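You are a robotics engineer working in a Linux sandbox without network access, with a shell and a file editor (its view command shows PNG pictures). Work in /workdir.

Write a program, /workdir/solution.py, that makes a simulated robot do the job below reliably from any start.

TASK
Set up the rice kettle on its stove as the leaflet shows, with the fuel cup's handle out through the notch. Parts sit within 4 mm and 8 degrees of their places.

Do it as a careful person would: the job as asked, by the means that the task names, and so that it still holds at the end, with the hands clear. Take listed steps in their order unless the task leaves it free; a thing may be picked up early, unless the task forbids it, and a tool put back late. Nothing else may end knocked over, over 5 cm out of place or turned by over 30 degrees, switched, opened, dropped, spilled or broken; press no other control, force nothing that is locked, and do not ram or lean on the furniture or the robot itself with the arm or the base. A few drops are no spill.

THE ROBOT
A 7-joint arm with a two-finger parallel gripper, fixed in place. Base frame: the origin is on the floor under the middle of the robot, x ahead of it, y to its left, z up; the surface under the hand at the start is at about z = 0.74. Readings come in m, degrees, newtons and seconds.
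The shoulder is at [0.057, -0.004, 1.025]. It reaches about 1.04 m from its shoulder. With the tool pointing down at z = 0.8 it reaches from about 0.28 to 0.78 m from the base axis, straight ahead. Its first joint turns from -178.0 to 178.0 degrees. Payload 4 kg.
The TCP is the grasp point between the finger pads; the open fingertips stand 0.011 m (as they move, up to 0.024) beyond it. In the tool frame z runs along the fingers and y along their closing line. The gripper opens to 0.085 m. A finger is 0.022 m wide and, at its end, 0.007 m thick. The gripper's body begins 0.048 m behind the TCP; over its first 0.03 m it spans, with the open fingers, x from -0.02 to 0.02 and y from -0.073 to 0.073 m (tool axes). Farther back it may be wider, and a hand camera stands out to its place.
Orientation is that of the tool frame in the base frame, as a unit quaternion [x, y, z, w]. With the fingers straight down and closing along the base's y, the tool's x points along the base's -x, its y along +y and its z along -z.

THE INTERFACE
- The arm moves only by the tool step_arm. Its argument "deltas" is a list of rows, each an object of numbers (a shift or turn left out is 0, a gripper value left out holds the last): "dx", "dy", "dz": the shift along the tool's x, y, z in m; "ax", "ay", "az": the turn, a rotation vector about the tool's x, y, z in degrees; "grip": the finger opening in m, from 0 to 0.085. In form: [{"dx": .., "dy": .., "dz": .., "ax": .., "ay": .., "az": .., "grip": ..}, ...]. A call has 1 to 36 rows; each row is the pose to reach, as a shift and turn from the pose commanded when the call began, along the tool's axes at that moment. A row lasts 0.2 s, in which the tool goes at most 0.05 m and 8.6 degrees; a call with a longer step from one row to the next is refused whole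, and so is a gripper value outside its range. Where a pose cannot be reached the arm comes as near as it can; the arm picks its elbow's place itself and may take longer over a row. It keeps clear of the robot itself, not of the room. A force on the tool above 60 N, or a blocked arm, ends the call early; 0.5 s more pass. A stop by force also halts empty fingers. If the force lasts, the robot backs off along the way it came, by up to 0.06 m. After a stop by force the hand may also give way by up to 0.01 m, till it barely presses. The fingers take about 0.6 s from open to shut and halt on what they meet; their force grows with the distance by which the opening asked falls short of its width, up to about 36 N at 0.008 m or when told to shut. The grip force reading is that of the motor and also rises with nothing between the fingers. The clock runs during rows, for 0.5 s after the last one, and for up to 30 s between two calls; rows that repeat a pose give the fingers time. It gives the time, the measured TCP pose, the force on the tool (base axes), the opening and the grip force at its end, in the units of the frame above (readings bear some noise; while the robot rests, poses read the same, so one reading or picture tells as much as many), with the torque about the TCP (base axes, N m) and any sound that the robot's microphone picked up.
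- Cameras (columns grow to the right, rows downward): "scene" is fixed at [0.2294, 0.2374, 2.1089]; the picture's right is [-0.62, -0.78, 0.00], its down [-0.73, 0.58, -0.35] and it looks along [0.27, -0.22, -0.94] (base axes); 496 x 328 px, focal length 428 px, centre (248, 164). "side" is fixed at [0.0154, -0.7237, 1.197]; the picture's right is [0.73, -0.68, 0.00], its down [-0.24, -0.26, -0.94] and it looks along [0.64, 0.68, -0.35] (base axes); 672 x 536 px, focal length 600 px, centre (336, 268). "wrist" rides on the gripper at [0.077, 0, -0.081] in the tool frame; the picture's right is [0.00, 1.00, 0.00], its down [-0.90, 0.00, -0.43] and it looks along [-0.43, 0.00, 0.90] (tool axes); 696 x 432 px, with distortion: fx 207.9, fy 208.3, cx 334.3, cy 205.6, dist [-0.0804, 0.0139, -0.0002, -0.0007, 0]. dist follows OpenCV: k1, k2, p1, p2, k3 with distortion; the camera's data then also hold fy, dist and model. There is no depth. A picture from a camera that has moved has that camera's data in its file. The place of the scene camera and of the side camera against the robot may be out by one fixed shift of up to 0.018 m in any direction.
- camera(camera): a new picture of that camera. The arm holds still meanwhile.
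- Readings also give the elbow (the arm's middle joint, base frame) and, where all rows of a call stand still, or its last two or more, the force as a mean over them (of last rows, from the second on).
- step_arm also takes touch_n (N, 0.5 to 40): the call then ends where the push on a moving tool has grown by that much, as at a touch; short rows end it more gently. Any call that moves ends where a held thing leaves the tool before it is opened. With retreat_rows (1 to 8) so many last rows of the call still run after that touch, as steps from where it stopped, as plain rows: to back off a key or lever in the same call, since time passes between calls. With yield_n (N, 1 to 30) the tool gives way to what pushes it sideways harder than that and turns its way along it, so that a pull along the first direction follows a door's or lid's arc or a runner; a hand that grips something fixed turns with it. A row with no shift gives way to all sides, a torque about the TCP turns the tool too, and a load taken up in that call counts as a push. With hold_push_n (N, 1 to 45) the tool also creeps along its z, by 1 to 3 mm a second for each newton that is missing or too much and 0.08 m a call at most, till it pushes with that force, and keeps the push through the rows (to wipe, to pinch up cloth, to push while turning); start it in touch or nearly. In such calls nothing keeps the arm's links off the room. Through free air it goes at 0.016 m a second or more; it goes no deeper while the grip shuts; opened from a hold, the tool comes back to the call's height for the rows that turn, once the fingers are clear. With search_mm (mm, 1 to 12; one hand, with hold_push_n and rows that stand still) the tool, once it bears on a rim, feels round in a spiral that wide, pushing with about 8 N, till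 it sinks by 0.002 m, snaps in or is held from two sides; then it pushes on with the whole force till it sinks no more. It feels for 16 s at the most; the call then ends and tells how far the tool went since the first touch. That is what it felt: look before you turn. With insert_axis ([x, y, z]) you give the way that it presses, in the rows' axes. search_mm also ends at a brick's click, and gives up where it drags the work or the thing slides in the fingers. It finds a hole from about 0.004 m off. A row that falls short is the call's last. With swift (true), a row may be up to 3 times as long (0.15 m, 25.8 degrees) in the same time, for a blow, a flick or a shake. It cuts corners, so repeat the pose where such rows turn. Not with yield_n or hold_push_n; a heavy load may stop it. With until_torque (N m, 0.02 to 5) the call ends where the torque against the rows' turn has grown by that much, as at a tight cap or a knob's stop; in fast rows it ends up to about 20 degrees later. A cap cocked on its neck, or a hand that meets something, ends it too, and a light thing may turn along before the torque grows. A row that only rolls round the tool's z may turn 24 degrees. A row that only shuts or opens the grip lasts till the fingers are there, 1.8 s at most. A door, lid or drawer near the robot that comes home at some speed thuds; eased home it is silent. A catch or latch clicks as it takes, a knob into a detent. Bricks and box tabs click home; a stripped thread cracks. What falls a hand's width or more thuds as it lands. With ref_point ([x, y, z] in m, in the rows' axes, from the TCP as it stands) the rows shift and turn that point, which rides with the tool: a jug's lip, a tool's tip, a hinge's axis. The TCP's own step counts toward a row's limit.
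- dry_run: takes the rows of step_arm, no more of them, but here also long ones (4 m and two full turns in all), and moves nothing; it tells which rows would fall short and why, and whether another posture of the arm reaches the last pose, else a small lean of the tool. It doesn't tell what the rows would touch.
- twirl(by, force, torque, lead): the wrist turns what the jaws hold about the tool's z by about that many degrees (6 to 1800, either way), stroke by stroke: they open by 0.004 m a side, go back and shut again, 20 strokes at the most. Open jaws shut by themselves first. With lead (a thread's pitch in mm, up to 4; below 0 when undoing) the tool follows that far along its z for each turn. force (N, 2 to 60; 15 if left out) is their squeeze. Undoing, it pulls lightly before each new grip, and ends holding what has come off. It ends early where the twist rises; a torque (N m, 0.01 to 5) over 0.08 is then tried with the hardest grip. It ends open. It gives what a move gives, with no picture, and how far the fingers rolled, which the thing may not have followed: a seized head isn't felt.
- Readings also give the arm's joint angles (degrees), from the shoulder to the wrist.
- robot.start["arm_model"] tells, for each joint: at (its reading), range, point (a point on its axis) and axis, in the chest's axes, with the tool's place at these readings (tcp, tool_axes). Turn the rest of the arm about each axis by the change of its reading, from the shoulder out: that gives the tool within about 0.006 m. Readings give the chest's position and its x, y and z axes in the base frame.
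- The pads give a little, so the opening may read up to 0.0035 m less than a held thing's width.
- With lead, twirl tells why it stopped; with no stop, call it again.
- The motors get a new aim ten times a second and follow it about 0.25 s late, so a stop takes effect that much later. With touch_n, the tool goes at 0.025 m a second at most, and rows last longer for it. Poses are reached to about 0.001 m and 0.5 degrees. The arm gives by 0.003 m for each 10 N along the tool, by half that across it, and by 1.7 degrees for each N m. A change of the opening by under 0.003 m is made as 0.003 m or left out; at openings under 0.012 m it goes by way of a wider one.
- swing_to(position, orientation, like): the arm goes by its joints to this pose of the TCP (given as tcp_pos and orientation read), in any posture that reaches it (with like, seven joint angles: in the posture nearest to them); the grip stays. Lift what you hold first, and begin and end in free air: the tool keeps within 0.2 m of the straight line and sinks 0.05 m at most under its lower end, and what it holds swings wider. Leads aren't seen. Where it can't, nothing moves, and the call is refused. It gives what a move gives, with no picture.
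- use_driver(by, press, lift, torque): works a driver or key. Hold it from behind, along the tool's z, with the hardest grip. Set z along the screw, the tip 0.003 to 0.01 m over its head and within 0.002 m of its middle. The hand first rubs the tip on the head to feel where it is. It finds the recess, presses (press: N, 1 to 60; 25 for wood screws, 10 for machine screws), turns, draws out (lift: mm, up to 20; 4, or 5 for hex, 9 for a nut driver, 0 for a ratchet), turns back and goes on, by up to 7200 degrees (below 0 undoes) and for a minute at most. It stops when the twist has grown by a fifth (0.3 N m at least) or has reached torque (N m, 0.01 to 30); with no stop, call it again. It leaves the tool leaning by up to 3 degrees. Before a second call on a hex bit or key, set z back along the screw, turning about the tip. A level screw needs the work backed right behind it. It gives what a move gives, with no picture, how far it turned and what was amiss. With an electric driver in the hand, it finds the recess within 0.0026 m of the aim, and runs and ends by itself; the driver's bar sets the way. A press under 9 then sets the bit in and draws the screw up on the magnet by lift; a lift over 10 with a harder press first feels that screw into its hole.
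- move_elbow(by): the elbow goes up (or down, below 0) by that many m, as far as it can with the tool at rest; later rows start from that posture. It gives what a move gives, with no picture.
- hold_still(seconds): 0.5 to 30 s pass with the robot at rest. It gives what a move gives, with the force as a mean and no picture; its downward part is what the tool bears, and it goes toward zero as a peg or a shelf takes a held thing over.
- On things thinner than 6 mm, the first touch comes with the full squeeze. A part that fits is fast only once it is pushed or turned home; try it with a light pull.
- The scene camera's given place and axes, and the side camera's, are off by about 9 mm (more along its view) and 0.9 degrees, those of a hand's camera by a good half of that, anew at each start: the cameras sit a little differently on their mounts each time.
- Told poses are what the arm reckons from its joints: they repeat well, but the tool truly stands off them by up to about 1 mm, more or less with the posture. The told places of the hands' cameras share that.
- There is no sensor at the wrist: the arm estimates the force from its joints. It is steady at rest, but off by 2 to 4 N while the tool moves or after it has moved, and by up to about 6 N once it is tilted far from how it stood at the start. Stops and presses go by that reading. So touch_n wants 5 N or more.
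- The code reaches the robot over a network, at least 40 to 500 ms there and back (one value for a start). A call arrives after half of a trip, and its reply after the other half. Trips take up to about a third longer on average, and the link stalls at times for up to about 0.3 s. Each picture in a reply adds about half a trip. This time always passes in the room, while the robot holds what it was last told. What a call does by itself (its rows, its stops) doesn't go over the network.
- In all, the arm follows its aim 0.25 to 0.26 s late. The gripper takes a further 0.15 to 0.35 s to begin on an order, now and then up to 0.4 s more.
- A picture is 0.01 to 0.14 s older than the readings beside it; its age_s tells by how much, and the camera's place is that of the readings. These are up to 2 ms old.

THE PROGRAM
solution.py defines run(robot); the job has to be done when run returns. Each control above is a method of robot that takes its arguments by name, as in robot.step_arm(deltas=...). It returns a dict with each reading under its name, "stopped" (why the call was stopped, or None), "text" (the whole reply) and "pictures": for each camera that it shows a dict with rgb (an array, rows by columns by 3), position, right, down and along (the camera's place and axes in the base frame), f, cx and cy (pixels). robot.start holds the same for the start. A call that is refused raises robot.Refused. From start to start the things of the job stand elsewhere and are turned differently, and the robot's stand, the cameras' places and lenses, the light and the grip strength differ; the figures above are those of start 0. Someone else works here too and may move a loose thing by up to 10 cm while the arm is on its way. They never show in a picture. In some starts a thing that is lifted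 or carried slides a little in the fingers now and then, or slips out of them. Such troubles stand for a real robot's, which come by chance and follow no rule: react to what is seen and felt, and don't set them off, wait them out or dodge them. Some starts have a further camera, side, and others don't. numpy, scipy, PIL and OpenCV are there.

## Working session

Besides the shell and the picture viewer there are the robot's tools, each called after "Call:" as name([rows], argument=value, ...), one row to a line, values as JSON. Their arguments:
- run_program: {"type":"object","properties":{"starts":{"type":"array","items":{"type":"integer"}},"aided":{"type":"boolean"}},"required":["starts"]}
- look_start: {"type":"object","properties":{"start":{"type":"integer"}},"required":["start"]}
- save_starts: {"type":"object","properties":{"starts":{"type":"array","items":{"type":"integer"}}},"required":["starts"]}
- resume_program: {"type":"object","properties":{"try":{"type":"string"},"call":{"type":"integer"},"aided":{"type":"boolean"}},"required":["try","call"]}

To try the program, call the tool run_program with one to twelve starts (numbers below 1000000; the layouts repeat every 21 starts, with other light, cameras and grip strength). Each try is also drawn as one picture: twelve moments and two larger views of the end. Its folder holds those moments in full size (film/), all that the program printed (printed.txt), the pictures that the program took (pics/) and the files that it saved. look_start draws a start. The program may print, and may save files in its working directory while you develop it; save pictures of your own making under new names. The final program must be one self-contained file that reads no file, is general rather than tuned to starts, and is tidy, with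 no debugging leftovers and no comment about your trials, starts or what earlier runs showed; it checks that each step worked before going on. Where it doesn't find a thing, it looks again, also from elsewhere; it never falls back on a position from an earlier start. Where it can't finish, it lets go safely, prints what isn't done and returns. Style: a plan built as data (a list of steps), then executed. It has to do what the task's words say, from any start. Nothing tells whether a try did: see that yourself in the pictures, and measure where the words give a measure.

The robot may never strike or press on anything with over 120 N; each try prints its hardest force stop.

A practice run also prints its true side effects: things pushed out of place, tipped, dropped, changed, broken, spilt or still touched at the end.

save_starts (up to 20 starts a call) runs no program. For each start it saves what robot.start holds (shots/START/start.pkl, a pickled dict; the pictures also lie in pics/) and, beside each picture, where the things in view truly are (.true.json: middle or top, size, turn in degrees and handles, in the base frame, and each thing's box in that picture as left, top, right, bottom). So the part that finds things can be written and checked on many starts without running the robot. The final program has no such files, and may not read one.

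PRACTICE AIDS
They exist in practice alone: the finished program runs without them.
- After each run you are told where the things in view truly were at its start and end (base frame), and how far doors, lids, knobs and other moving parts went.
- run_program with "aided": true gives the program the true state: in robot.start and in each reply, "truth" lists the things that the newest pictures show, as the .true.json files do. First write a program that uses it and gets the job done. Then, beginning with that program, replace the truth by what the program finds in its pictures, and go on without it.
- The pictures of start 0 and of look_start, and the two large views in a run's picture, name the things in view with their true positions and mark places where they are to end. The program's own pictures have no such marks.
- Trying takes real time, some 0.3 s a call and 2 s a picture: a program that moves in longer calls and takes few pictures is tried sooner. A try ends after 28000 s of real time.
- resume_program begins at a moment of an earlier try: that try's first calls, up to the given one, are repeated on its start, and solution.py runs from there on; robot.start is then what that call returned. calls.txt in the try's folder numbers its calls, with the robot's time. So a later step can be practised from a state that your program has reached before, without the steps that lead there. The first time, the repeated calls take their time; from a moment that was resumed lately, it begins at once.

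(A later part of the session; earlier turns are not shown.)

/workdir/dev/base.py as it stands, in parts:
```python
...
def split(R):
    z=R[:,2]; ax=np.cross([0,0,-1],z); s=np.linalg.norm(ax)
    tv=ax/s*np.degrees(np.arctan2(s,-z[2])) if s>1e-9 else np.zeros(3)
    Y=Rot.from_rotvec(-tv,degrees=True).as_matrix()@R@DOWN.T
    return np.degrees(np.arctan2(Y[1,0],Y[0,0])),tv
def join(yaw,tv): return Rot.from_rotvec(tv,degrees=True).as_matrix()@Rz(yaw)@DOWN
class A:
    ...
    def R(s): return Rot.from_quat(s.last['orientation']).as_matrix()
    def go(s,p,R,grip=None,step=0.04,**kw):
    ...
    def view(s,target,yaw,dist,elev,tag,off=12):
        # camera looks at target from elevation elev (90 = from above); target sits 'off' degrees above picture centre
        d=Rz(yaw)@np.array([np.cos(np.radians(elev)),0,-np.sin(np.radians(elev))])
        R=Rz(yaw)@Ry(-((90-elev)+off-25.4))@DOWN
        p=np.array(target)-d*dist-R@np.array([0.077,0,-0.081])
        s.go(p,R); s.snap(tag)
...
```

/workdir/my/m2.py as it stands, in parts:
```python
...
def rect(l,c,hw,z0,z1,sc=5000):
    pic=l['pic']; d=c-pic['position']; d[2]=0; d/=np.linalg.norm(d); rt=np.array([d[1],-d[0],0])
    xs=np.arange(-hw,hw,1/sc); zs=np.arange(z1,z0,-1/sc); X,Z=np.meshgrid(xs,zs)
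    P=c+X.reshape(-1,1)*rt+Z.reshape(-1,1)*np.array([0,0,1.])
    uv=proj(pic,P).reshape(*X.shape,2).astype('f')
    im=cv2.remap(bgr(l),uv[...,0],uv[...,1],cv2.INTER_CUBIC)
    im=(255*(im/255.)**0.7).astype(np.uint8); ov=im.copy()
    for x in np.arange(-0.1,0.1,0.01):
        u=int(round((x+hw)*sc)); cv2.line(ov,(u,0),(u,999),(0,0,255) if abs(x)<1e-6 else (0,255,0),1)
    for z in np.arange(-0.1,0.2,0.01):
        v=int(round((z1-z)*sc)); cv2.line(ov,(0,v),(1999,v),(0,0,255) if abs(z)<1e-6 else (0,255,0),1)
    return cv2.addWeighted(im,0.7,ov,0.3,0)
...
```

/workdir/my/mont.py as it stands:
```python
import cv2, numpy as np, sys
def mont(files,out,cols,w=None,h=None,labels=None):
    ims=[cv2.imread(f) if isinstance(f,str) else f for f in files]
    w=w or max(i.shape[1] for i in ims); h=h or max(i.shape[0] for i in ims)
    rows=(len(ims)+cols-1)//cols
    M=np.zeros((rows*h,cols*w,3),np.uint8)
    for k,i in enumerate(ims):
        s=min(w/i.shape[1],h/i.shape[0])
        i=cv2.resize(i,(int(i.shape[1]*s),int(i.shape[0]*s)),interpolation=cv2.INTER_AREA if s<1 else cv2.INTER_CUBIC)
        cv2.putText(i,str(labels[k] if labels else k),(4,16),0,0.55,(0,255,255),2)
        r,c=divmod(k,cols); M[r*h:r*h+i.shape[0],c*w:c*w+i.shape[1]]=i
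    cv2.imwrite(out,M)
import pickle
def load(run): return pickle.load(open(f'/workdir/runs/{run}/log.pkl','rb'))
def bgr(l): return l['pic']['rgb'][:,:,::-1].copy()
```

View /workdir/my/a.png

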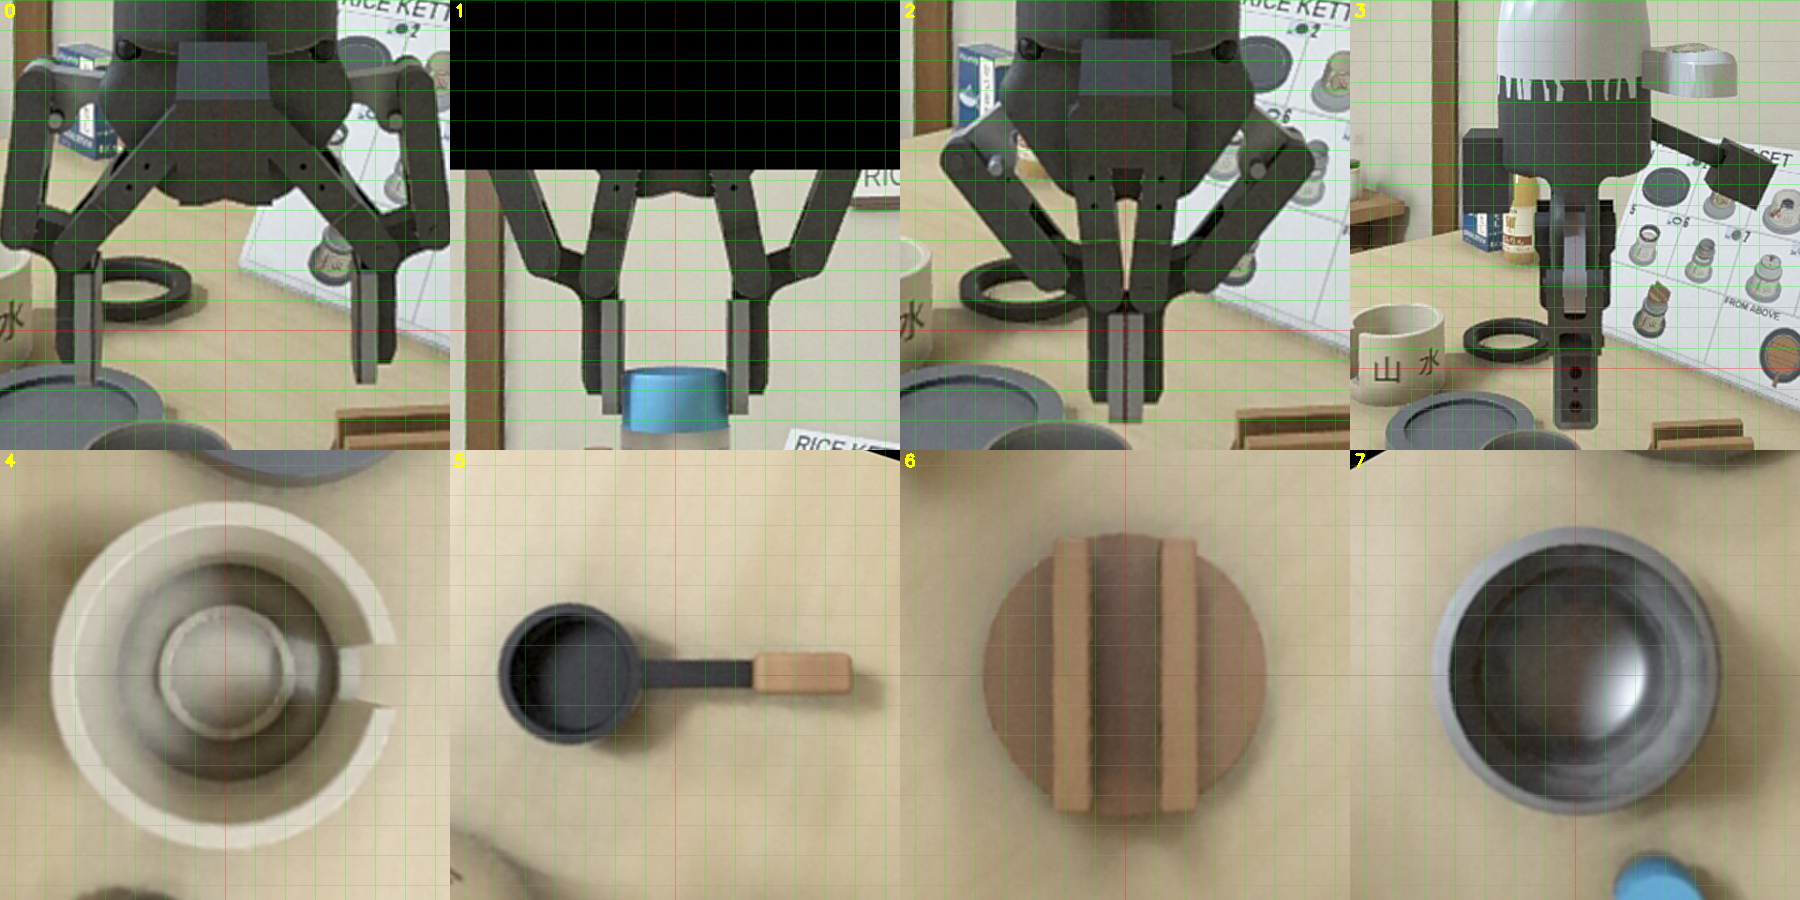

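```bash
cd /workdir/dev && cat > p1_geometry.py <<'E'
"""Sets up the rice kettle set in the leaflet's order: stove, fuel cup, fuel, ring, kettle, steamer, lid.

The parts are found by fitting their known shapes to the hand camera's pictures.  Each is measured
before it is gripped, again in the hand just over its seat, and once more after it is let go.
Lengths are in metres and angles in degrees.
"""
from dataclasses import dataclass
from itertools import product

import cv2
import numpy as np
from scipy.spatial.transform import Rotation

TABLE_Z = 0.74
UP = np.array([0.0, 0.0, 1.0])


# ------------------------------------------------------------------------------------------ geometry

def rot(vector):
    return Rotation.from_rotvec(vector, degrees=True).as_matrix()


def rotvec(matrix):
    return Rotation.from_matrix(matrix).as_rotvec(degrees=True)


def heading(yaw):
    return np.array([np.cos(np.radians(yaw)), np.sin(np.radians(yaw)), 0.0])


def bearing(vector):
    return np.degrees(np.arctan2(vector[1], vector[0]))


def wrap(angle, period=360.0):
    return (angle + period / 2) % period - period / 2


def norm(vectors):
    return np.linalg.norm(vectors, axis=-1)


class Pose:
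    """A frame: rotation matrix R and origin p.  Calling it carries points out of the frame."""

    def __init__(self, p=(0.0, 0.0, 0.0), R=np.eye(3)):
        self.p, self.R = np.array(p, float), R

    @classmethod
    def upright(cls, p, yaw=0.0):
        return cls(p, rot(yaw * UP))

    @classmethod
    def of_step(cls, step):
        return cls(step[:3], rot(step[3:]))

    def __call__(self, points):
        return np.asarray(points) @ self.R.T + self.p

    def __matmul__(self, other):
        return Pose(self(other.p), self.R @ other.R)

    def __add__(self, shift):
        return Pose(self.p + shift, self.R)

    @property
    def inverse(self):
        return Pose(-self.p @ self.R, self.R.T)

    @property
    def yaw(self):
        return bearing((self.R[0, 0] + self.R[1, 1], self.R[1, 0] - self.R[0, 1]))

    @property
    def tilt(self):
        return np.degrees(np.arccos(np.clip(self.R[2, 2], -1, 1)))


def slab_span(start, way, low, high):
    """The stretch of the parameter over which start + t * way lies between low and high."""
    way = np.where(np.abs(way) < 1e-9, 1e-9, way)
    first, second = (low - start) / way, (high - start) / way
    return np.minimum(first, second), np.maximum(first, second)


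@dataclass
class Tube:
    """A solid round the z axis; a disc where the bore is 0."""
    bore: float
    radius: float
    foot: float
    top: float

    def blocks(self, points, eye, pad):
        way = eye - points
        enter, leave = slab_span(points[:, 2], way[:, 2], self.foot - pad, self.top + pad)
        enter, leave = np.maximum(enter, 0), np.minimum(leave, 1)
        flat, along = points[:, :2], way[:, :2]
        closest = np.clip(-(flat * along).sum(1) / ((along ** 2).sum(1) + 1e-12), enter, leave)
        near, first, last = (norm(flat + t[:, None] * along) for t in (closest, enter, leave))
        return (enter < leave) & (near < self.radius + pad) & (np.maximum(first, last) > self.bore - pad)

    def distance(self, points):
        r, z = norm(points[:, :2]), points[:, 2]
        across = np.maximum(r - self.radius, self.bore - r) if self.bore else r - self.radius
        gaps = np.c_[across, np.maximum(z - self.top, self.foot - z)]
        return norm(np.maximum(gaps, 0)) + np.minimum(gaps.max(1), 0)

    def skin(self, spacing):
        levels = np.linspace(self.foot, self.top, 2 + int((self.top - self.foot) / spacing))
        return np.vstack([circle(self.radius, z, spacing=spacing)[:, :3] for z in levels])


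class Box:
    """A solid given by its extents along x, y and z."""

    def __init__(self, x, y, z):
        self.low, self.high = np.sort([x, y, z]).T

    def blocks(self, points, eye, pad):
        enter, leave = slab_span(points, eye - points, self.low - pad, self.high + pad)
        return np.maximum(enter.max(1), 0) < np.minimum(leave.min(1), 1)

    def distance(self, points):
        gaps = np.maximum(self.low - points, points - self.high)
        return norm(np.maximum(gaps, 0)) + np.minimum(gaps.max(1), 0)

    def skin(self, spacing):
        axes = [np.linspace(a, b, 2 + int((b - a) / spacing)) for a, b in zip(self.low, self.high)]
        points = np.stack(np.meshgrid(*axes), -1).reshape(-1, 3)
        return points[self.distance(points) > -1e-6]


def circle(radius, z, gap=0.0, spacing=0.003):
    """Edge points and their tangents round the z axis, leaving out `gap` degrees to either side of x."""
    count = max(12, int(2 * np.pi * radius / spacing))
    angles = (np.arange(count) + 0.5) * 2 * np.pi / count - np.pi
    angles = angles[np.abs(angles) > np.radians(gap)]
    c, s = np.cos(angles), np.sin(angles)
    return np.c_[radius * c, radius * s, z + 0 * c, -s, c, 0 * c]


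def line(start, end, spacing=0.003):
    """Edge points and their tangents along a straight edge."""
    start, way = np.array(start), np.subtract(end, start)
    count = max(3, int(norm(way) / spacing))
    points = start + np.linspace(0, 1, count + 2)[1:-1, None] * way
    return np.c_[points, np.tile(way / norm(way), (count, 1))]


def outline(x, y, z):
    corners = [(x[0], y[0], z), (x[1], y[0], z), (x[1], y[1], z), (x[0], y[1], z)]
    return np.vstack([line(corners[i - 1], corners[i]) for i in range(4)])


def mirrored(edge):
    return np.vstack([edge, edge * [1, -1, 1, 1, -1, 1]])


E
cat > p2_parts.py <<'E'
# ------------------------------------------------------------------------------------------ the parts
# A part's frame stands at the middle of its foot, with x toward the front of the finished set.

@dataclass(eq=False)
class Part:
    name: str
    solids: list
    edges: list
    faces: list          # (colour, inner radius, outer radius, height) of what shows from above
    period: float = 0.0  # the turn after which it looks the same; 0 for a round part

    def __post_init__(self):
        self.points, self.tangents = np.hsplit(np.vstack(self.edges), 2)
        self.skin = np.vstack([solid.skin(0.012) for solid in self.solids])
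        self.height = self.skin[:, 2].max()
        self.radius = max(solid.radius for solid in self.solids if isinstance(solid, Tube))

    def distance(self, points):
        return np.min([solid.distance(points) for solid in self.solids], axis=0)


SLAB = Part(
    "slab", [Tube(0, 0.078, 0, 0.012), Tube(0.0595, 0.078, 0.012, 0.019)],
    [circle(0.078, 0.019), circle(0.078, 0), circle(0.0595, 0.019)],
    [("slate", 0, 0.074, 0.019)])
STOVE = Part(
    "stove", [Tube(0, 0.058, 0, 0.008), Tube(0.05, 0.058, 0.008, 0.08)],
    [circle(0.058, 0.08, gap=13), circle(0.05, 0.08, gap=13), circle(0.058, 0),
     mirrored(line((0.049, 0.0097, 0.08), (0.057, 0.0109, 0.08), spacing=0.001)),
     mirrored(line((0.049, 0.0097, 0.02), (0.049, 0.0097, 0.08))),
     mirrored(line((0.057, 0.0109, 0.02), (0.057, 0.0109, 0.08)))],
    [("clay", 0.051, 0.057, 0.08), ("clay", 0, 0.048, 0.08)], period=360)
CUP = Part(
    "fuel cup", [Tube(0, 0.024, 0, 0.008), Tube(0.0205, 0.024, 0.008, 0.023),
                 Box((0.024, 0.061), (-0.0045, 0.0045), (0.014, 0.02)),
                 Box((0.061, 0.094), (-0.007, 0.007), (0.013, 0.027))],
    [circle(0.024, 0.023, gap=15), circle(0.024, 0, gap=15),
     mirrored(line((0.026, 0.0045, 0.019), (0.06, 0.0045, 0.019))),
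     outline((0.061, 0.094), (-0.007, 0.007), 0.026)],
    [("iron", 0, 0.021, 0.023)], period=360)
FUEL = Part(
    "fuel block", [Tube(0, 0.018, 0, 0.03)],
    [circle(0.0178, 0.0295, spacing=0.002), circle(0.018, 0.011, spacing=0.002)],
    [("blue", 0, 0.015, 0.03)])
RING = Part(
    "ring", [Tube(0.045, 0.049, 0, 0.008), Tube(0.045, 0.061, 0.008, 0.018)],
    [circle(0.061, 0.018), circle(0.061, 0.008), circle(0.045, 0.018), circle(0.045, 0)],
    [("iron", 0.047, 0.059, 0.018)])
KETTLE = Part(
    "kettle", [Tube(0, 0.03, 0, 0.005), Tube(0.03, 0.04, 0.005, 0.027), Tube(0.04, 0.058, 0.027, 0.03),
               Tube(0.043, 0.046, 0.03, 0.072)],
    [circle(0.046, 0.072), circle(0.043, 0.072), circle(0.058, 0.03), circle(0.058, 0.027)],
    [("steel", 0, 0.044, 0.072), ("steel", 0.047, 0.055, 0.03)])
STEAMER = Part(
    "steamer", [Tube(0, 0.041, 0, 0.002), Tube(0, 0.003, 0.002, 0.016), Tube(0, 0.008, 0.016, 0.03)],
    [circle(0.041, 0.002), circle(0.0078, 0.0295, spacing=0.002)],
    [("steel", 0.016, 0.038, 0.002), ("wood", 0, 0.006, 0.03)])
LID = Part(
    "lid", [Tube(0, 0.041, 0, 0.006), Tube(0, 0.053, 0.006, 0.018),
            Box((0.012, 0.024), (-0.047, 0.047), (0.018, 0.042)),
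            Box((-0.024, -0.012), (-0.047, 0.047), (0.018, 0.042))],
    [circle(0.053, 0.018), circle(0.053, 0.006),
     outline((0.012, 0.024), (-0.047, 0.047), 0.0415), outline((-0.024, -0.012), (-0.047, 0.047), 0.0415)],
    [("wood", 0, 0.049, 0.025)], period=180)
PARTS = [SLAB, STOVE, CUP, FUEL, RING, KETTLE, STEAMER, LID]


# ------------------------------------------------------------------------------------------ the hand

def fingertip(opening):
    """How far the fingertips stand beyond the TCP; they swing forward as the jaws shut."""
    return np.sqrt(0.057 ** 2 - (opening / 2 - 0.0055) ** 2) - 0.0328


def finger_boxes(opening):
    half, tip = opening / 2, fingertip(opening)
    boxes = [Box((-0.02, 0.02), (-0.04, 0.04), (-0.08, -0.048))]
    for side in (1, -1):
        boxes += [Box((-0.011, 0.011), (side * half, side * (half + 0.007)), (tip - 0.006, tip)),
                  Box((-0.011, 0.011), (side * half, side * (half + 0.014)), (tip - 0.043, tip - 0.006)),
                  Box((-0.018, 0.018), (side * half, side * (half + 0.036)), (tip - 0.058, tip - 0.043)),
                  Box((-0.02, 0.02), (side * min(half, 0.025), side * (0.063 + 0.3 * half)), (-0.09, tip - 0.058))]
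    return boxes


WRIST_BOXES = [Box((-0.053, 0.04), (-0.04, 0.04), (-0.13, -0.078)),
               Box((0.04, 0.1), (-0.018, 0.018), (-0.115, -0.07)),
               Box((-0.046, 0.083), (-0.047, 0.047), (-0.2, -0.128))]


E
cat > p3_vision.py <<'E'
# ------------------------------------------------------------------------------------------ vision

class View:
    """A picture of the hand camera.  `mount` is the camera's true frame in its told frame."""

    def __init__(self, picture, hand, opening, mount):
        u, _, vt = np.linalg.svd(np.c_[picture["right"], picture["down"], picture["along"]])
        self.told, self.hand, self.mount = Pose(picture["position"], u @ vt), hand, mount
        self.focal = np.array([picture["f"], picture.get("fy", picture["f"])])
        self.centre = np.array([picture["cx"], picture["cy"]])
        self.distortion = picture.get("dist", np.zeros(5))
        self.rgb = cv2.GaussianBlur(np.asarray(picture["rgb"], np.float32), (0, 0), 0.7)
        self.free = self._free_of_fingers(opening)
        gx, gy = (cv2.Sobel(self.rgb, cv2.CV_32F, *order, scale=1 / 8) for order in ((1, 0), (0, 1)))
        level = cv2.blur(self.rgb.mean(2), (5, 5))[..., None] + 60
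        self.slopes = np.dstack([(gx * gx).sum(2), (gx * gy).sum(2), (gy * gy).sum(2)]) / level ** 2

    @property
    def camera(self):
        return self.told @ self.mount

    def project(self, points):
        local = self.camera.inverse(points)
        depth = np.maximum(local[..., 2], 1e-3)
        x, y = local[..., 0] / depth, local[..., 1] / depth
        k1, k2, p1, p2, k3 = self.distortion
        r2 = x * x + y * y
        gain = 1 + r2 * (k1 + r2 * (k2 + r2 * k3))
        bent = np.stack([x * gain + 2 * p1 * x * y + p2 * (r2 + 2 * x * x),
                         y * gain + 2 * p2 * x * y + p1 * (r2 + 2 * y * y)], -1)
        return np.clip(bent * self.focal + self.centre, -5000, 5000)

    def _free_of_fingers(self, opening):
        free = np.zeros(self.rgb.shape[:2], np.uint8)
        free[2:-2, 2:-2] = 1
        for box in finger_boxes(opening):
            pixels = self.project(self.hand(box.skin(0.03)))
            cv2.fillConvexPoly(free, cv2.convexHull(pixels.round().astype(np.int32)), 0)
        return cv2.erode(free, np.ones((9, 9), np.uint8)).astype(np.float32)

    @staticmethod
    def sample(image, pixels):
        grid = np.atleast_3d(pixels.astype(np.float32)[None] if pixels.ndim == 2 else pixels.astype(np.float32))
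        values = cv2.remap(image, grid, None, cv2.INTER_LINEAR)
        return values[0] if pixels.ndim == 2 else values

    def sees(self, points, scene, own=None):
        """Which points are in the picture, and hidden neither by the fingers nor by a part of the scene."""
        seen = self.sample(self.free, self.project(points)) > 0.99
        for part, pose in scene.items():
            local, eye = pose.inverse(points), pose.inverse(self.camera.p)
            for solid in part.solids:
                seen &= ~solid.blocks(local, eye, -0.0008 if part is own else 0.0003)
        return seen

    def normals(self, points, tangents):
        pixels = self.project(points)
        along = self.project(points + 0.001 * tangents) - pixels
        return pixels, along[..., ::-1] * [1, -1] / (norm(along)[..., None] + 1e-9)

    def edginess(self, pixels, normals):
        """From 0 to 1, how clearly the picture has an edge across each normal."""
        xx, xy, yy = np.moveaxis(self.sample(self.slopes, pixels), -1, 0)
        nx, ny = np.moveaxis(normals, -1, 0)
        across = np.maximum(xx * nx * nx + 2 * xy * nx * ny + yy * ny * ny, 0)
        slope = np.sqrt(across)
        return slope / (slope + 0.04) * (across / (xx + yy + 1e-4)) ** 3

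    def match(self, part, pose, scene, reach):
        """Pairs the part's visible edge points with the picture's edges up to `reach` pixels away."""
        points = pose(part.points)
        seen = self.sees(points, {**scene, part: pose}, own=part)
        if seen.sum() < 3:
            return Match(self, part.points[:0], np.zeros((0, 2)), np.zeros((0, 2)), np.zeros(0))
        pixels, normals = self.normals(points[seen], part.tangents[seen] @ pose.R.T)
        offsets = np.arange(-reach - 1, reach + 1.01, 0.25)
        profiles = sum(self.sample(self.rgb, (pixels + side * normals[:, ::-1] * [1, -1])[:, None]
                                   + offsets[:, None] * normals[:, None]) for side in (-1, 0, 1)) / 3
        steps, offsets = norm(profiles[:, 6:] - profiles[:, :-6]), offsets[3:-3]
        before, here, after, offsets = steps[:, :-2], steps[:, 1:-1], steps[:, 2:], offsets[1:-1]
        peaks = here * (here >= before) * (here >= after) * np.exp(-0.5 * (offsets / reach) ** 2)
        best = np.arange(len(pixels)), peaks.argmax(1)
        fine = (before - after)[best] / np.minimum((before - 2 * here + after)[best], -1e-6) / 8
        found = pixels + (offsets[best[1]] + np.clip(fine, -0.25, 0.25))[:, None] * normals
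        weights = (peaks[best] > 0) * self.edginess(found, normals)
        return Match(self, part.points[seen], found, normals, weights)


@dataclass
class Match:
    view: View
    points: np.ndarray
    found: np.ndarray
    normals: np.ndarray
    weights: np.ndarray

    def misses(self, pose):
        return ((self.view.project(pose(self.points)) - self.found) * self.normals).sum(1)

    def support(self, pose):
        return (self.weights * np.exp(-0.5 * self.misses(pose) ** 2)).sum() / max(len(self.weights), 1)


def solve(misses, weights, step, spread, tolerance):
    """Robust least squares on pixel misses, for a step that is expected within about `spread` of zero."""
    for _ in range(3):
        errors = misses(step)
        slopes = np.array([misses(step + nudge) - errors for nudge in np.diag(spread / 100)]).T * 100
        weighted = slopes.T * weights / (1 + (errors / tolerance) ** 2) / 4
        step = step - spread * np.linalg.solve(weighted @ slopes + np.eye(len(step)), weighted @ errors + step / spread)
    return step


E
cd ../my && cat > lib.py <<'E'
import glob,pickle,json
exec(''.join(open(f).read() for f in sorted(glob.glob('/workdir/dev/p[1-4]_*.py'))))
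from mont import *
NAMES={'slab':SLAB,'stove':STOVE,'cup':CUP,'block':FUEL,'ring':RING,'kettle':KETTLE,'insert':STEAMER,'lid':LID}
def tposes(truth):
    out={}
    for t in truth or []:
        p=NAMES.get(t['name'].split()[-1])
        if p is None: continue
        c=np.array(t['centre']); c[2]=t['foot_top_z'][0]; yaw=t['yaw']-90
        if p is CUP: c=c-0.035*heading(yaw)
        out[p]=Pose.upright(c,yaw)
    return out
def mkview(l,mount):
    s=l['last']; return View(l['pic'],Pose(s['tcp_pos'],Rotation.from_quat(s['orientation']).as_matrix()),s['width'],mount)
def draw(v,scene,sc=2,only=None,box=None):
    im=cv2.resize(v.rgb[:,:,::-1].clip(0,255).astype(np.uint8),None,fx=sc,fy=sc,interpolation=cv2.INTER_CUBIC)
    cs,_=cv2.findContours(cv2.resize(v.free,None,fx=sc,fy=sc).astype(np.uint8),cv2.RETR_LIST,cv2.CHAIN_APPROX_SIMPLE); cv2.drawContours(im,cs,-1,(255,0,255),1)
    for p,pose in scene.items():
        if only and p not in only: continue
        P=pose(p.points); ok=v.sees(P,scene,own=p)
        for u in v.project(P[ok]): cv2.circle(im,tuple(int(round(16*((x+.5)*sc-.5))) for x in u),12,(0,255,0),-1,cv2.LINE_AA,4)
    if box: im=im[box[1]*sc:box[3]*sc,box[0]*sc:box[2]*sc]
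    return im.copy()
E
cat > m4.py <<'E'
from lib import *
# joint fit: mount + resting poses, then per-edge-group offsets
def bundle(L,it=(8,5,3,2,2,1.5)):
    mount=Pose(); V=[mkview(l,mount) for l in L]; S={}
    for l in L: S.update(tposes(l['truth']))
    S0=dict(S); P=list(S); x=np.zeros(6+3*len(P)); spread=np.r_[[.005]*3,[.6]*3,[.001,.001,1.]*len(P)]
    def app(x):
        m=Pose.of_step(x[:6]); mount.p,mount.R=m.p,m.R
        return {p:Pose.upright(S0[p].p+[*x[6+3*i:8+3*i],0],S0[p].yaw+x[8+3*i]) for i,p in enumerate(P)}
    for reach in it:
        S=app(x); M=[(p,v.match(p,S[p],S,reach)) for v in V for p in P if norm(v.camera.p-S[p].p)<0.33 and (reach<4 or p in (SLAB,RING))]
        def f(x):
            S=app(x); return np.concatenate([m.misses(S[p]) for p,m in M])
        x=solve(f,np.concatenate([m.weights for p,m in M]),x,spread,reach/3)
    S=app(x); print('mount',(x[:3]*1e3).round(2),x[3:6].round(2)); print({p.name:(x[6+3*i:9+3*i]*[1e3,1e3,1]).round(1).tolist() for i,p in enumerate(P)})
    return V,S,mount
def groups(data):
  for p in PARTS:
    k=0
    for gi,e in enumerate(p.edges):
        idx=np.arange(k,k+len(e)); k+=len(e); J=[];r=[];w=[]
        for v,S in data:
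            if p not in S or norm(v.camera.p-S[p].p)>0.33: continue
            m=v.match(p,S[p],S,2); sel=(m.points[:,None]==p.points[idx][None]).all(2).any(1)
            if not sel.any(): continue
            m=Match(v,m.points[sel],m.found[sel],m.normals[sel],m.weights[sel]); r0=m.misses(S[p])
            rad=m.points*[1,1,0]/norm(m.points[:,:2])[:,None]
            J.append(np.c_[Match(v,m.points+0.001*rad,m.found,m.normals,0).misses(S[p])-r0,Match(v,m.points+0.001*UP,m.found,m.normals,0).misses(S[p])-r0]); r.append(r0); w.append(m.weights)
        if not J: continue
        J=np.vstack(J);r=np.concatenate(r);w=np.concatenate(w); d=np.zeros(2)
        for _ in range(10):
            ww=w/(1+((r+J@d)/.4)**2); d=-np.linalg.solve((J.T*ww)@J+np.eye(2)*.5,(J.T*ww)@r)
        print(f'{p.name:10s} {gi} r={norm(e[0,:2]):.4f} z={e[0,2]:.4f} n={len(r):4d} w={w.mean():.2f} dr,dz={d.round(2)} med={np.median(abs(r[w>.2])) if (w>.2).any() else 0:.2f} -> {np.median(abs((r+J@d)[w>.2])) if (w>.2).any() else 0:.2f}')
if __name__=='__main__':
    V,S,m0=bundle(load('003_start0'))
    L5=load('005_start5'); V5,S5,m5=bundle(L5[:8])
    data=[(v,S) for v in V]+[(v,S5) for v in V5]
    for l in L5:
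        if l['tag'] in('insert','insert_look','insert_pre','kettle_look','kettle_pre','ring_look','ring_pre','lid_look','cup_look','block_look'):
            p=NAMES[l['tag'].split('_')[0]]; v=mkview(l,m5); pose=tposes(l['truth'])[p]; x=np.zeros(3)
            g=lambda x: Pose.upright(pose.p+[*x[:2],0],pose.yaw+x[2])
            for reach in (3,2,2):
                m=v.match(p,g(x),{},reach); x=solve(lambda x:m.misses(g(x)),m.weights,x,np.array([.003,.003,2]),reach/3)
            print(l['tag'],(x*[1e3,1e3,1]).round(2),round(m.support(g(x)),2)); data.append((v,{p:g(x)}))
    groups(data)
    pickle.dump([(m.p,m.R) for m in (m0,m5)],open('mounts.pkl','wb'))
E
time python3 m4.py
```

```text
mount [ 2.38 -2.21 -4.09] [-0.43 -0.13 -0.6 ]
{'slab': [-0.9, 0.3, 2.8], 'stove': [-0.6, 0.5, 0.6], 'fuel cup': [-0.4, -0.1, 0.2], 'fuel block': [-0.8, 0.2, 0.0], 'ring': [0.1, -0.4, 0.0], 'kettle': [0.0, 0.6, 0.0], 'steamer': [-0.5, -0.0, -0.0], 'lid': [-0.5, 0.4, 0.3]}
mount [-0.22  3.07 -2.16] [-0.14 -0.07 -0.19]
{'slab': [0.2, -1.9, -0.0], 'stove': [0.1, -0.6, -1.1], 'fuel cup': [0.0, 0.0, 0.0], 'fuel block': [-0.5, -0.4, -0.0], 'ring': [0.3, -1.5, -0.0], 'kettle': [0.0, 0.0, 0.0], 'steamer': [0.0, 0.0, 0.0], 'lid': [-0.7, -2.0, 0.1]}
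cup_look [ 1.03 -1.03 -0.27] 0.71
block_look [0.09 0.11 0.  ] 0.55
ring_look [-0.12 -1.15 -0.  ] 0.6
ring_pre [-0.2 -0.8 -0. ] 0.55
kettle_look [ 0.09 -1.33 -0.  ] 0.51
kettle_pre [ 0.35 -0.84 -0.  ] 0.46
insert_look [-1.39 -0.63 -0.  ] 0.59
insert [-0.7 -0.8 -0. ] 0.51
insert_pre [-1.3  -0.54  0.  ] 0.42
lid_look [-1.3  -0.69 -0.31] 0.49
slab       0 r=0.0780 z=0.0190 n=2747 w=0.72 dr,dz=[-0.4   0.17] med=0.33 -> 0.19
slab       1 r=0.0780 z=0.0000 n= 826 w=0.61 dr,dz=[-0.46  1.7 ] med=0.77 -> 0.19
slab       2 r=0.0595 z=0.0190 n=2137 w=0.71 dr,dz=[-0.21 -0.23] med=0.26 -> 0.18
stove      0 r=0.0580 z=0.0800 n=1365 w=0.65 dr,dz=[-0.31  0.12] med=0.46 -> 0.32
stove      1 r=0.0500 z=0.0800 n=1193 w=0.73 dr,dz=[ 0.16 -0.46] med=0.27 -> 0.23
stove      2 r=0.0580 z=0.0000 n= 666 w=0.53 dr,dz=[0.07 2.76] med=0.92 -> 0.37
stove      3 r=0.0508 z=0.0800 n= 128 w=0.35 dr,dz=[0.09 1.32] med=0.69 -> 0.63
stove      4 r=0.0500 z=0.0229 n= 401 w=0.64 dr,dz=[0.68 0.  ] med=0.73 -> 0.63
stove      5 r=0.0580 z=0.0229 n=  33 w=0.27 dr,dz=[-0.6 -0. ] med=0.54 -> 0.07
fuel cup   0 r=0.0240 z=0.0230 n= 467 w=0.77 dr,dz=[-0.1  -0.68] med=0.37 -> 0.22
fuel cup   1 r=0.0240 z=0.0000 n= 200 w=0.62 dr,dz=[-0.57  2.08] med=0.91 -> 0.31
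fuel cup   2 r=0.0292 z=0.0190 n= 220 w=0.85 dr,dz=[2.32 0.68] med=0.55 -> 0.24
fuel cup   3 r=0.0611 z=0.0260 n= 300 w=0.66 dr,dz=[-0.05 -0.63] med=0.45 -> 0.37
fuel block 0 r=0.0178 z=0.0295 n= 688 w=0.75 dr,dz=[-0.55  0.4 ] med=0.54 -> 0.30
fuel block 1 r=0.0180 z=0.0110 n= 289 w=0.63 dr,dz=[0.   0.71] med=0.43 -> 0.28
ring       0 r=0.0610 z=0.0180 n=1524 w=0.75 dr,dz=[-0.13 -0.08] med=0.23 -> 0.16
ring       1 r=0.0610 z=0.0080 n= 645 w=0.79 dr,dz=[-0.47 -0.47] med=0.33 -> 0.22
ring       2 r=0.0450 z=0.0180 n=1080 w=0.49 dr,dz=[ 1.26 -0.14] med=1.25 -> 0.32
ring       3 r=0.0450 z=0.0000 n= 692 w=0.80 dr,dz=[-0.17  0.01] med=0.22 -> 0.16
kettle     0 r=0.0460 z=0.0720 n=1209 w=0.59 dr,dz=[0.07 0.27] med=0.36 -> 0.33
kettle     1 r=0.0430 z=0.0720 n=1134 w=0.80 dr,dz=[-0.26  0.43] med=0.36 -> 0.25
kettle     2 r=0.0580 z=0.0300 n=1281 w=0.59 dr,dz=[0.48 1.84] med=0.88 -> 0.33
kettle     3 r=0.0580 z=0.0270 n=1202 w=0.55 dr,dz=[0.42 4.59] med=1.46 -> 0.34
steamer    0 r=0.0410 z=0.0020 n= 475 w=0.60 dr,dz=[0.22 0.96] med=0.55 -> 0.34
steamer    1 r=0.0078 z=0.0295 n= 144 w=0.58 dr,dz=[-0.21 -0.77] med=0.71 -> 0.33
lid        0 r=0.0530 z=0.0180 n=1016 w=0.62 dr,dz=[0.03 0.91] med=0.42 -> 0.31
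lid        1 r=0.0530 z=0.0060 n= 405 w=0.62 dr,dz=[0.04 0.18] med=0.24 -> 0.25
lid        2 r=0.0457 z=0.0415 n= 743 w=0.67 dr,dz=[-0.16 -0.04] med=0.48 -> 0.45
lid        3 r=0.0502 z=0.0415 n= 776 w=0.69 dr,dz=[-0.17 -0.41] med=0.33 -> 0.27
real	0m8.964s
user	0m9.869s
sys	0m0.680s
```

```bash
cd /workdir/my; cat >> lib.py <<'E'
def shot(s):
    d=pickle.load(open(f'/workdir/shots/{s}/start.pkl','rb')); T=[]
    for f in glob.glob(f'/workdir/shots/{s}/pics/*.true.json'): T+=json.load(open(f))['things']
    return dict(pic=d['pictures']['wrist'],last=d,truth=T,tag=str(s))
E
cat > m5.py <<'E'
from lib import *
stats={}
items=[shot(s) for s in range(20)]+load('003_start0')[::2]+load('005_start5')[:8]
for l in items:
    v=mkview(l,Pose()); S=tposes(l['truth'])
    g=np.array([[x,y,0.74] for x in np.arange(0.35,0.8,0.01) for y in np.arange(-0.5,0.5,0.01)])
    lg=np.log(v.rgb+8); F=np.dstack([lg[...,0]-lg[...,1],lg[...,2]-lg[...,1],lg[...,1]])
    tb=v.sample(F,v.project(g[v.sees(g,{})])); t=np.median(tb,0)
    stats.setdefault('T',[]).append(t[None]); ok=v.sees(g,S); stats.setdefault('table',[]).append(v.sample(F,v.project(g[ok]))-t)
    for p,pose in S.items():
        if norm(pose.p[:2]-v.camera.p[:2])>0.35: continue
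        for k,(c,r0,r1,z) in enumerate(p.faces):
            P=pose(np.vstack([circle(r,z)[:,:3] for r in np.linspace(r0,r1,5)[1:-1]])); ok=v.sees(P,{q:w for q,w in S.items() if q is not p})
            if ok.mean()>0.8: stats.setdefault(f'{p.name}{k}',[]).append(np.median(v.sample(F,v.project(P[ok]))-t,0)[None])
for k,x in stats.items():
    x=np.vstack(x); print(f'{k:12s}',len(x),' '.join(str(np.percentile(x[:,i],[1,10,50,90,99]).round(2).tolist()) for i in range(3)))
E
python3 m5.py
```

```text
T            43 [0.09, 0.1, 0.12, 0.17, 0.18] [-0.39, -0.36, -0.29, -0.24, -0.2] [4.92, 4.95, 5.04, 5.17, 5.23]
table        99859 [-0.06, -0.02, 0.0, 0.03, 0.08] [-0.13, -0.05, -0.01, 0.04, 0.1] [-0.84, -0.22, 0.05, 0.24, 0.36]
fuel block0  22 [-0.76, -0.76, -0.72, -0.63, -0.54] [0.46, 0.49, 0.54, 0.56, 0.56] [-0.48, -0.32, -0.08, 0.04, 0.17]
kettle0      20 [-0.1, -0.1, -0.09, -0.05, -0.03] [0.12, 0.17, 0.22, 0.25, 0.26] [-1.34, -1.21, -1.04, -0.91, -0.82]
kettle1      22 [-0.1, -0.08, -0.06, -0.04, -0.03] [0.1, 0.13, 0.2, 0.23, 0.26] [-1.03, -0.93, -0.78, -0.61, -0.58]
slab0        24 [-0.14, -0.14, -0.13, -0.12, -0.11] [0.27, 0.29, 0.32, 0.33, 0.34] [-0.81, -0.73, -0.63, -0.55, -0.46]
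lid0         16 [0.18, 0.19, 0.21, 0.23, 0.23] [-0.18, -0.17, -0.13, -0.09, -0.05] [-1.04, -0.9, -0.78, -0.61, -0.55]
stove0       19 [-0.08, -0.06, -0.05, -0.02, -0.01] [0.03, 0.06, 0.11, 0.15, 0.17] [-0.19, -0.17, 0.21, 0.3, 0.35]
stove1       21 [-0.06, -0.04, 0.02, 0.04, 0.06] [-0.12, -0.11, -0.06, 0.1, 0.13] [-0.9, -0.79, -0.44, -0.19, -0.09]
steamer0     6 [-0.08, -0.05, -0.02, 0.02, 0.05] [0.04, 0.05, 0.06, 0.18, 0.27] [-0.69, -0.58, -0.41, -0.25, -0.18]
fuel cup0    17 [-0.12, -0.11, -0.07, -0.04, 0.01] [0.05, 0.21, 0.27, 0.29, 0.31] [-2.1, -2.07, -1.87, -1.66, -1.36]
ring0        9 [-0.08, -0.08, -0.05, -0.01, -0.01] [0.05, 0.06, 0.17, 0.23, 0.26] [-1.56, -1.53, -1.4, -1.03, -1.02]
steamer1     5 [0.09, 0.11, 0.15, 0.19, 0.2] [-0.12, -0.12, -0.09, 0.0, 0.01] [-0.62, -0.58, -0.49, -0.32, -0.29]
```

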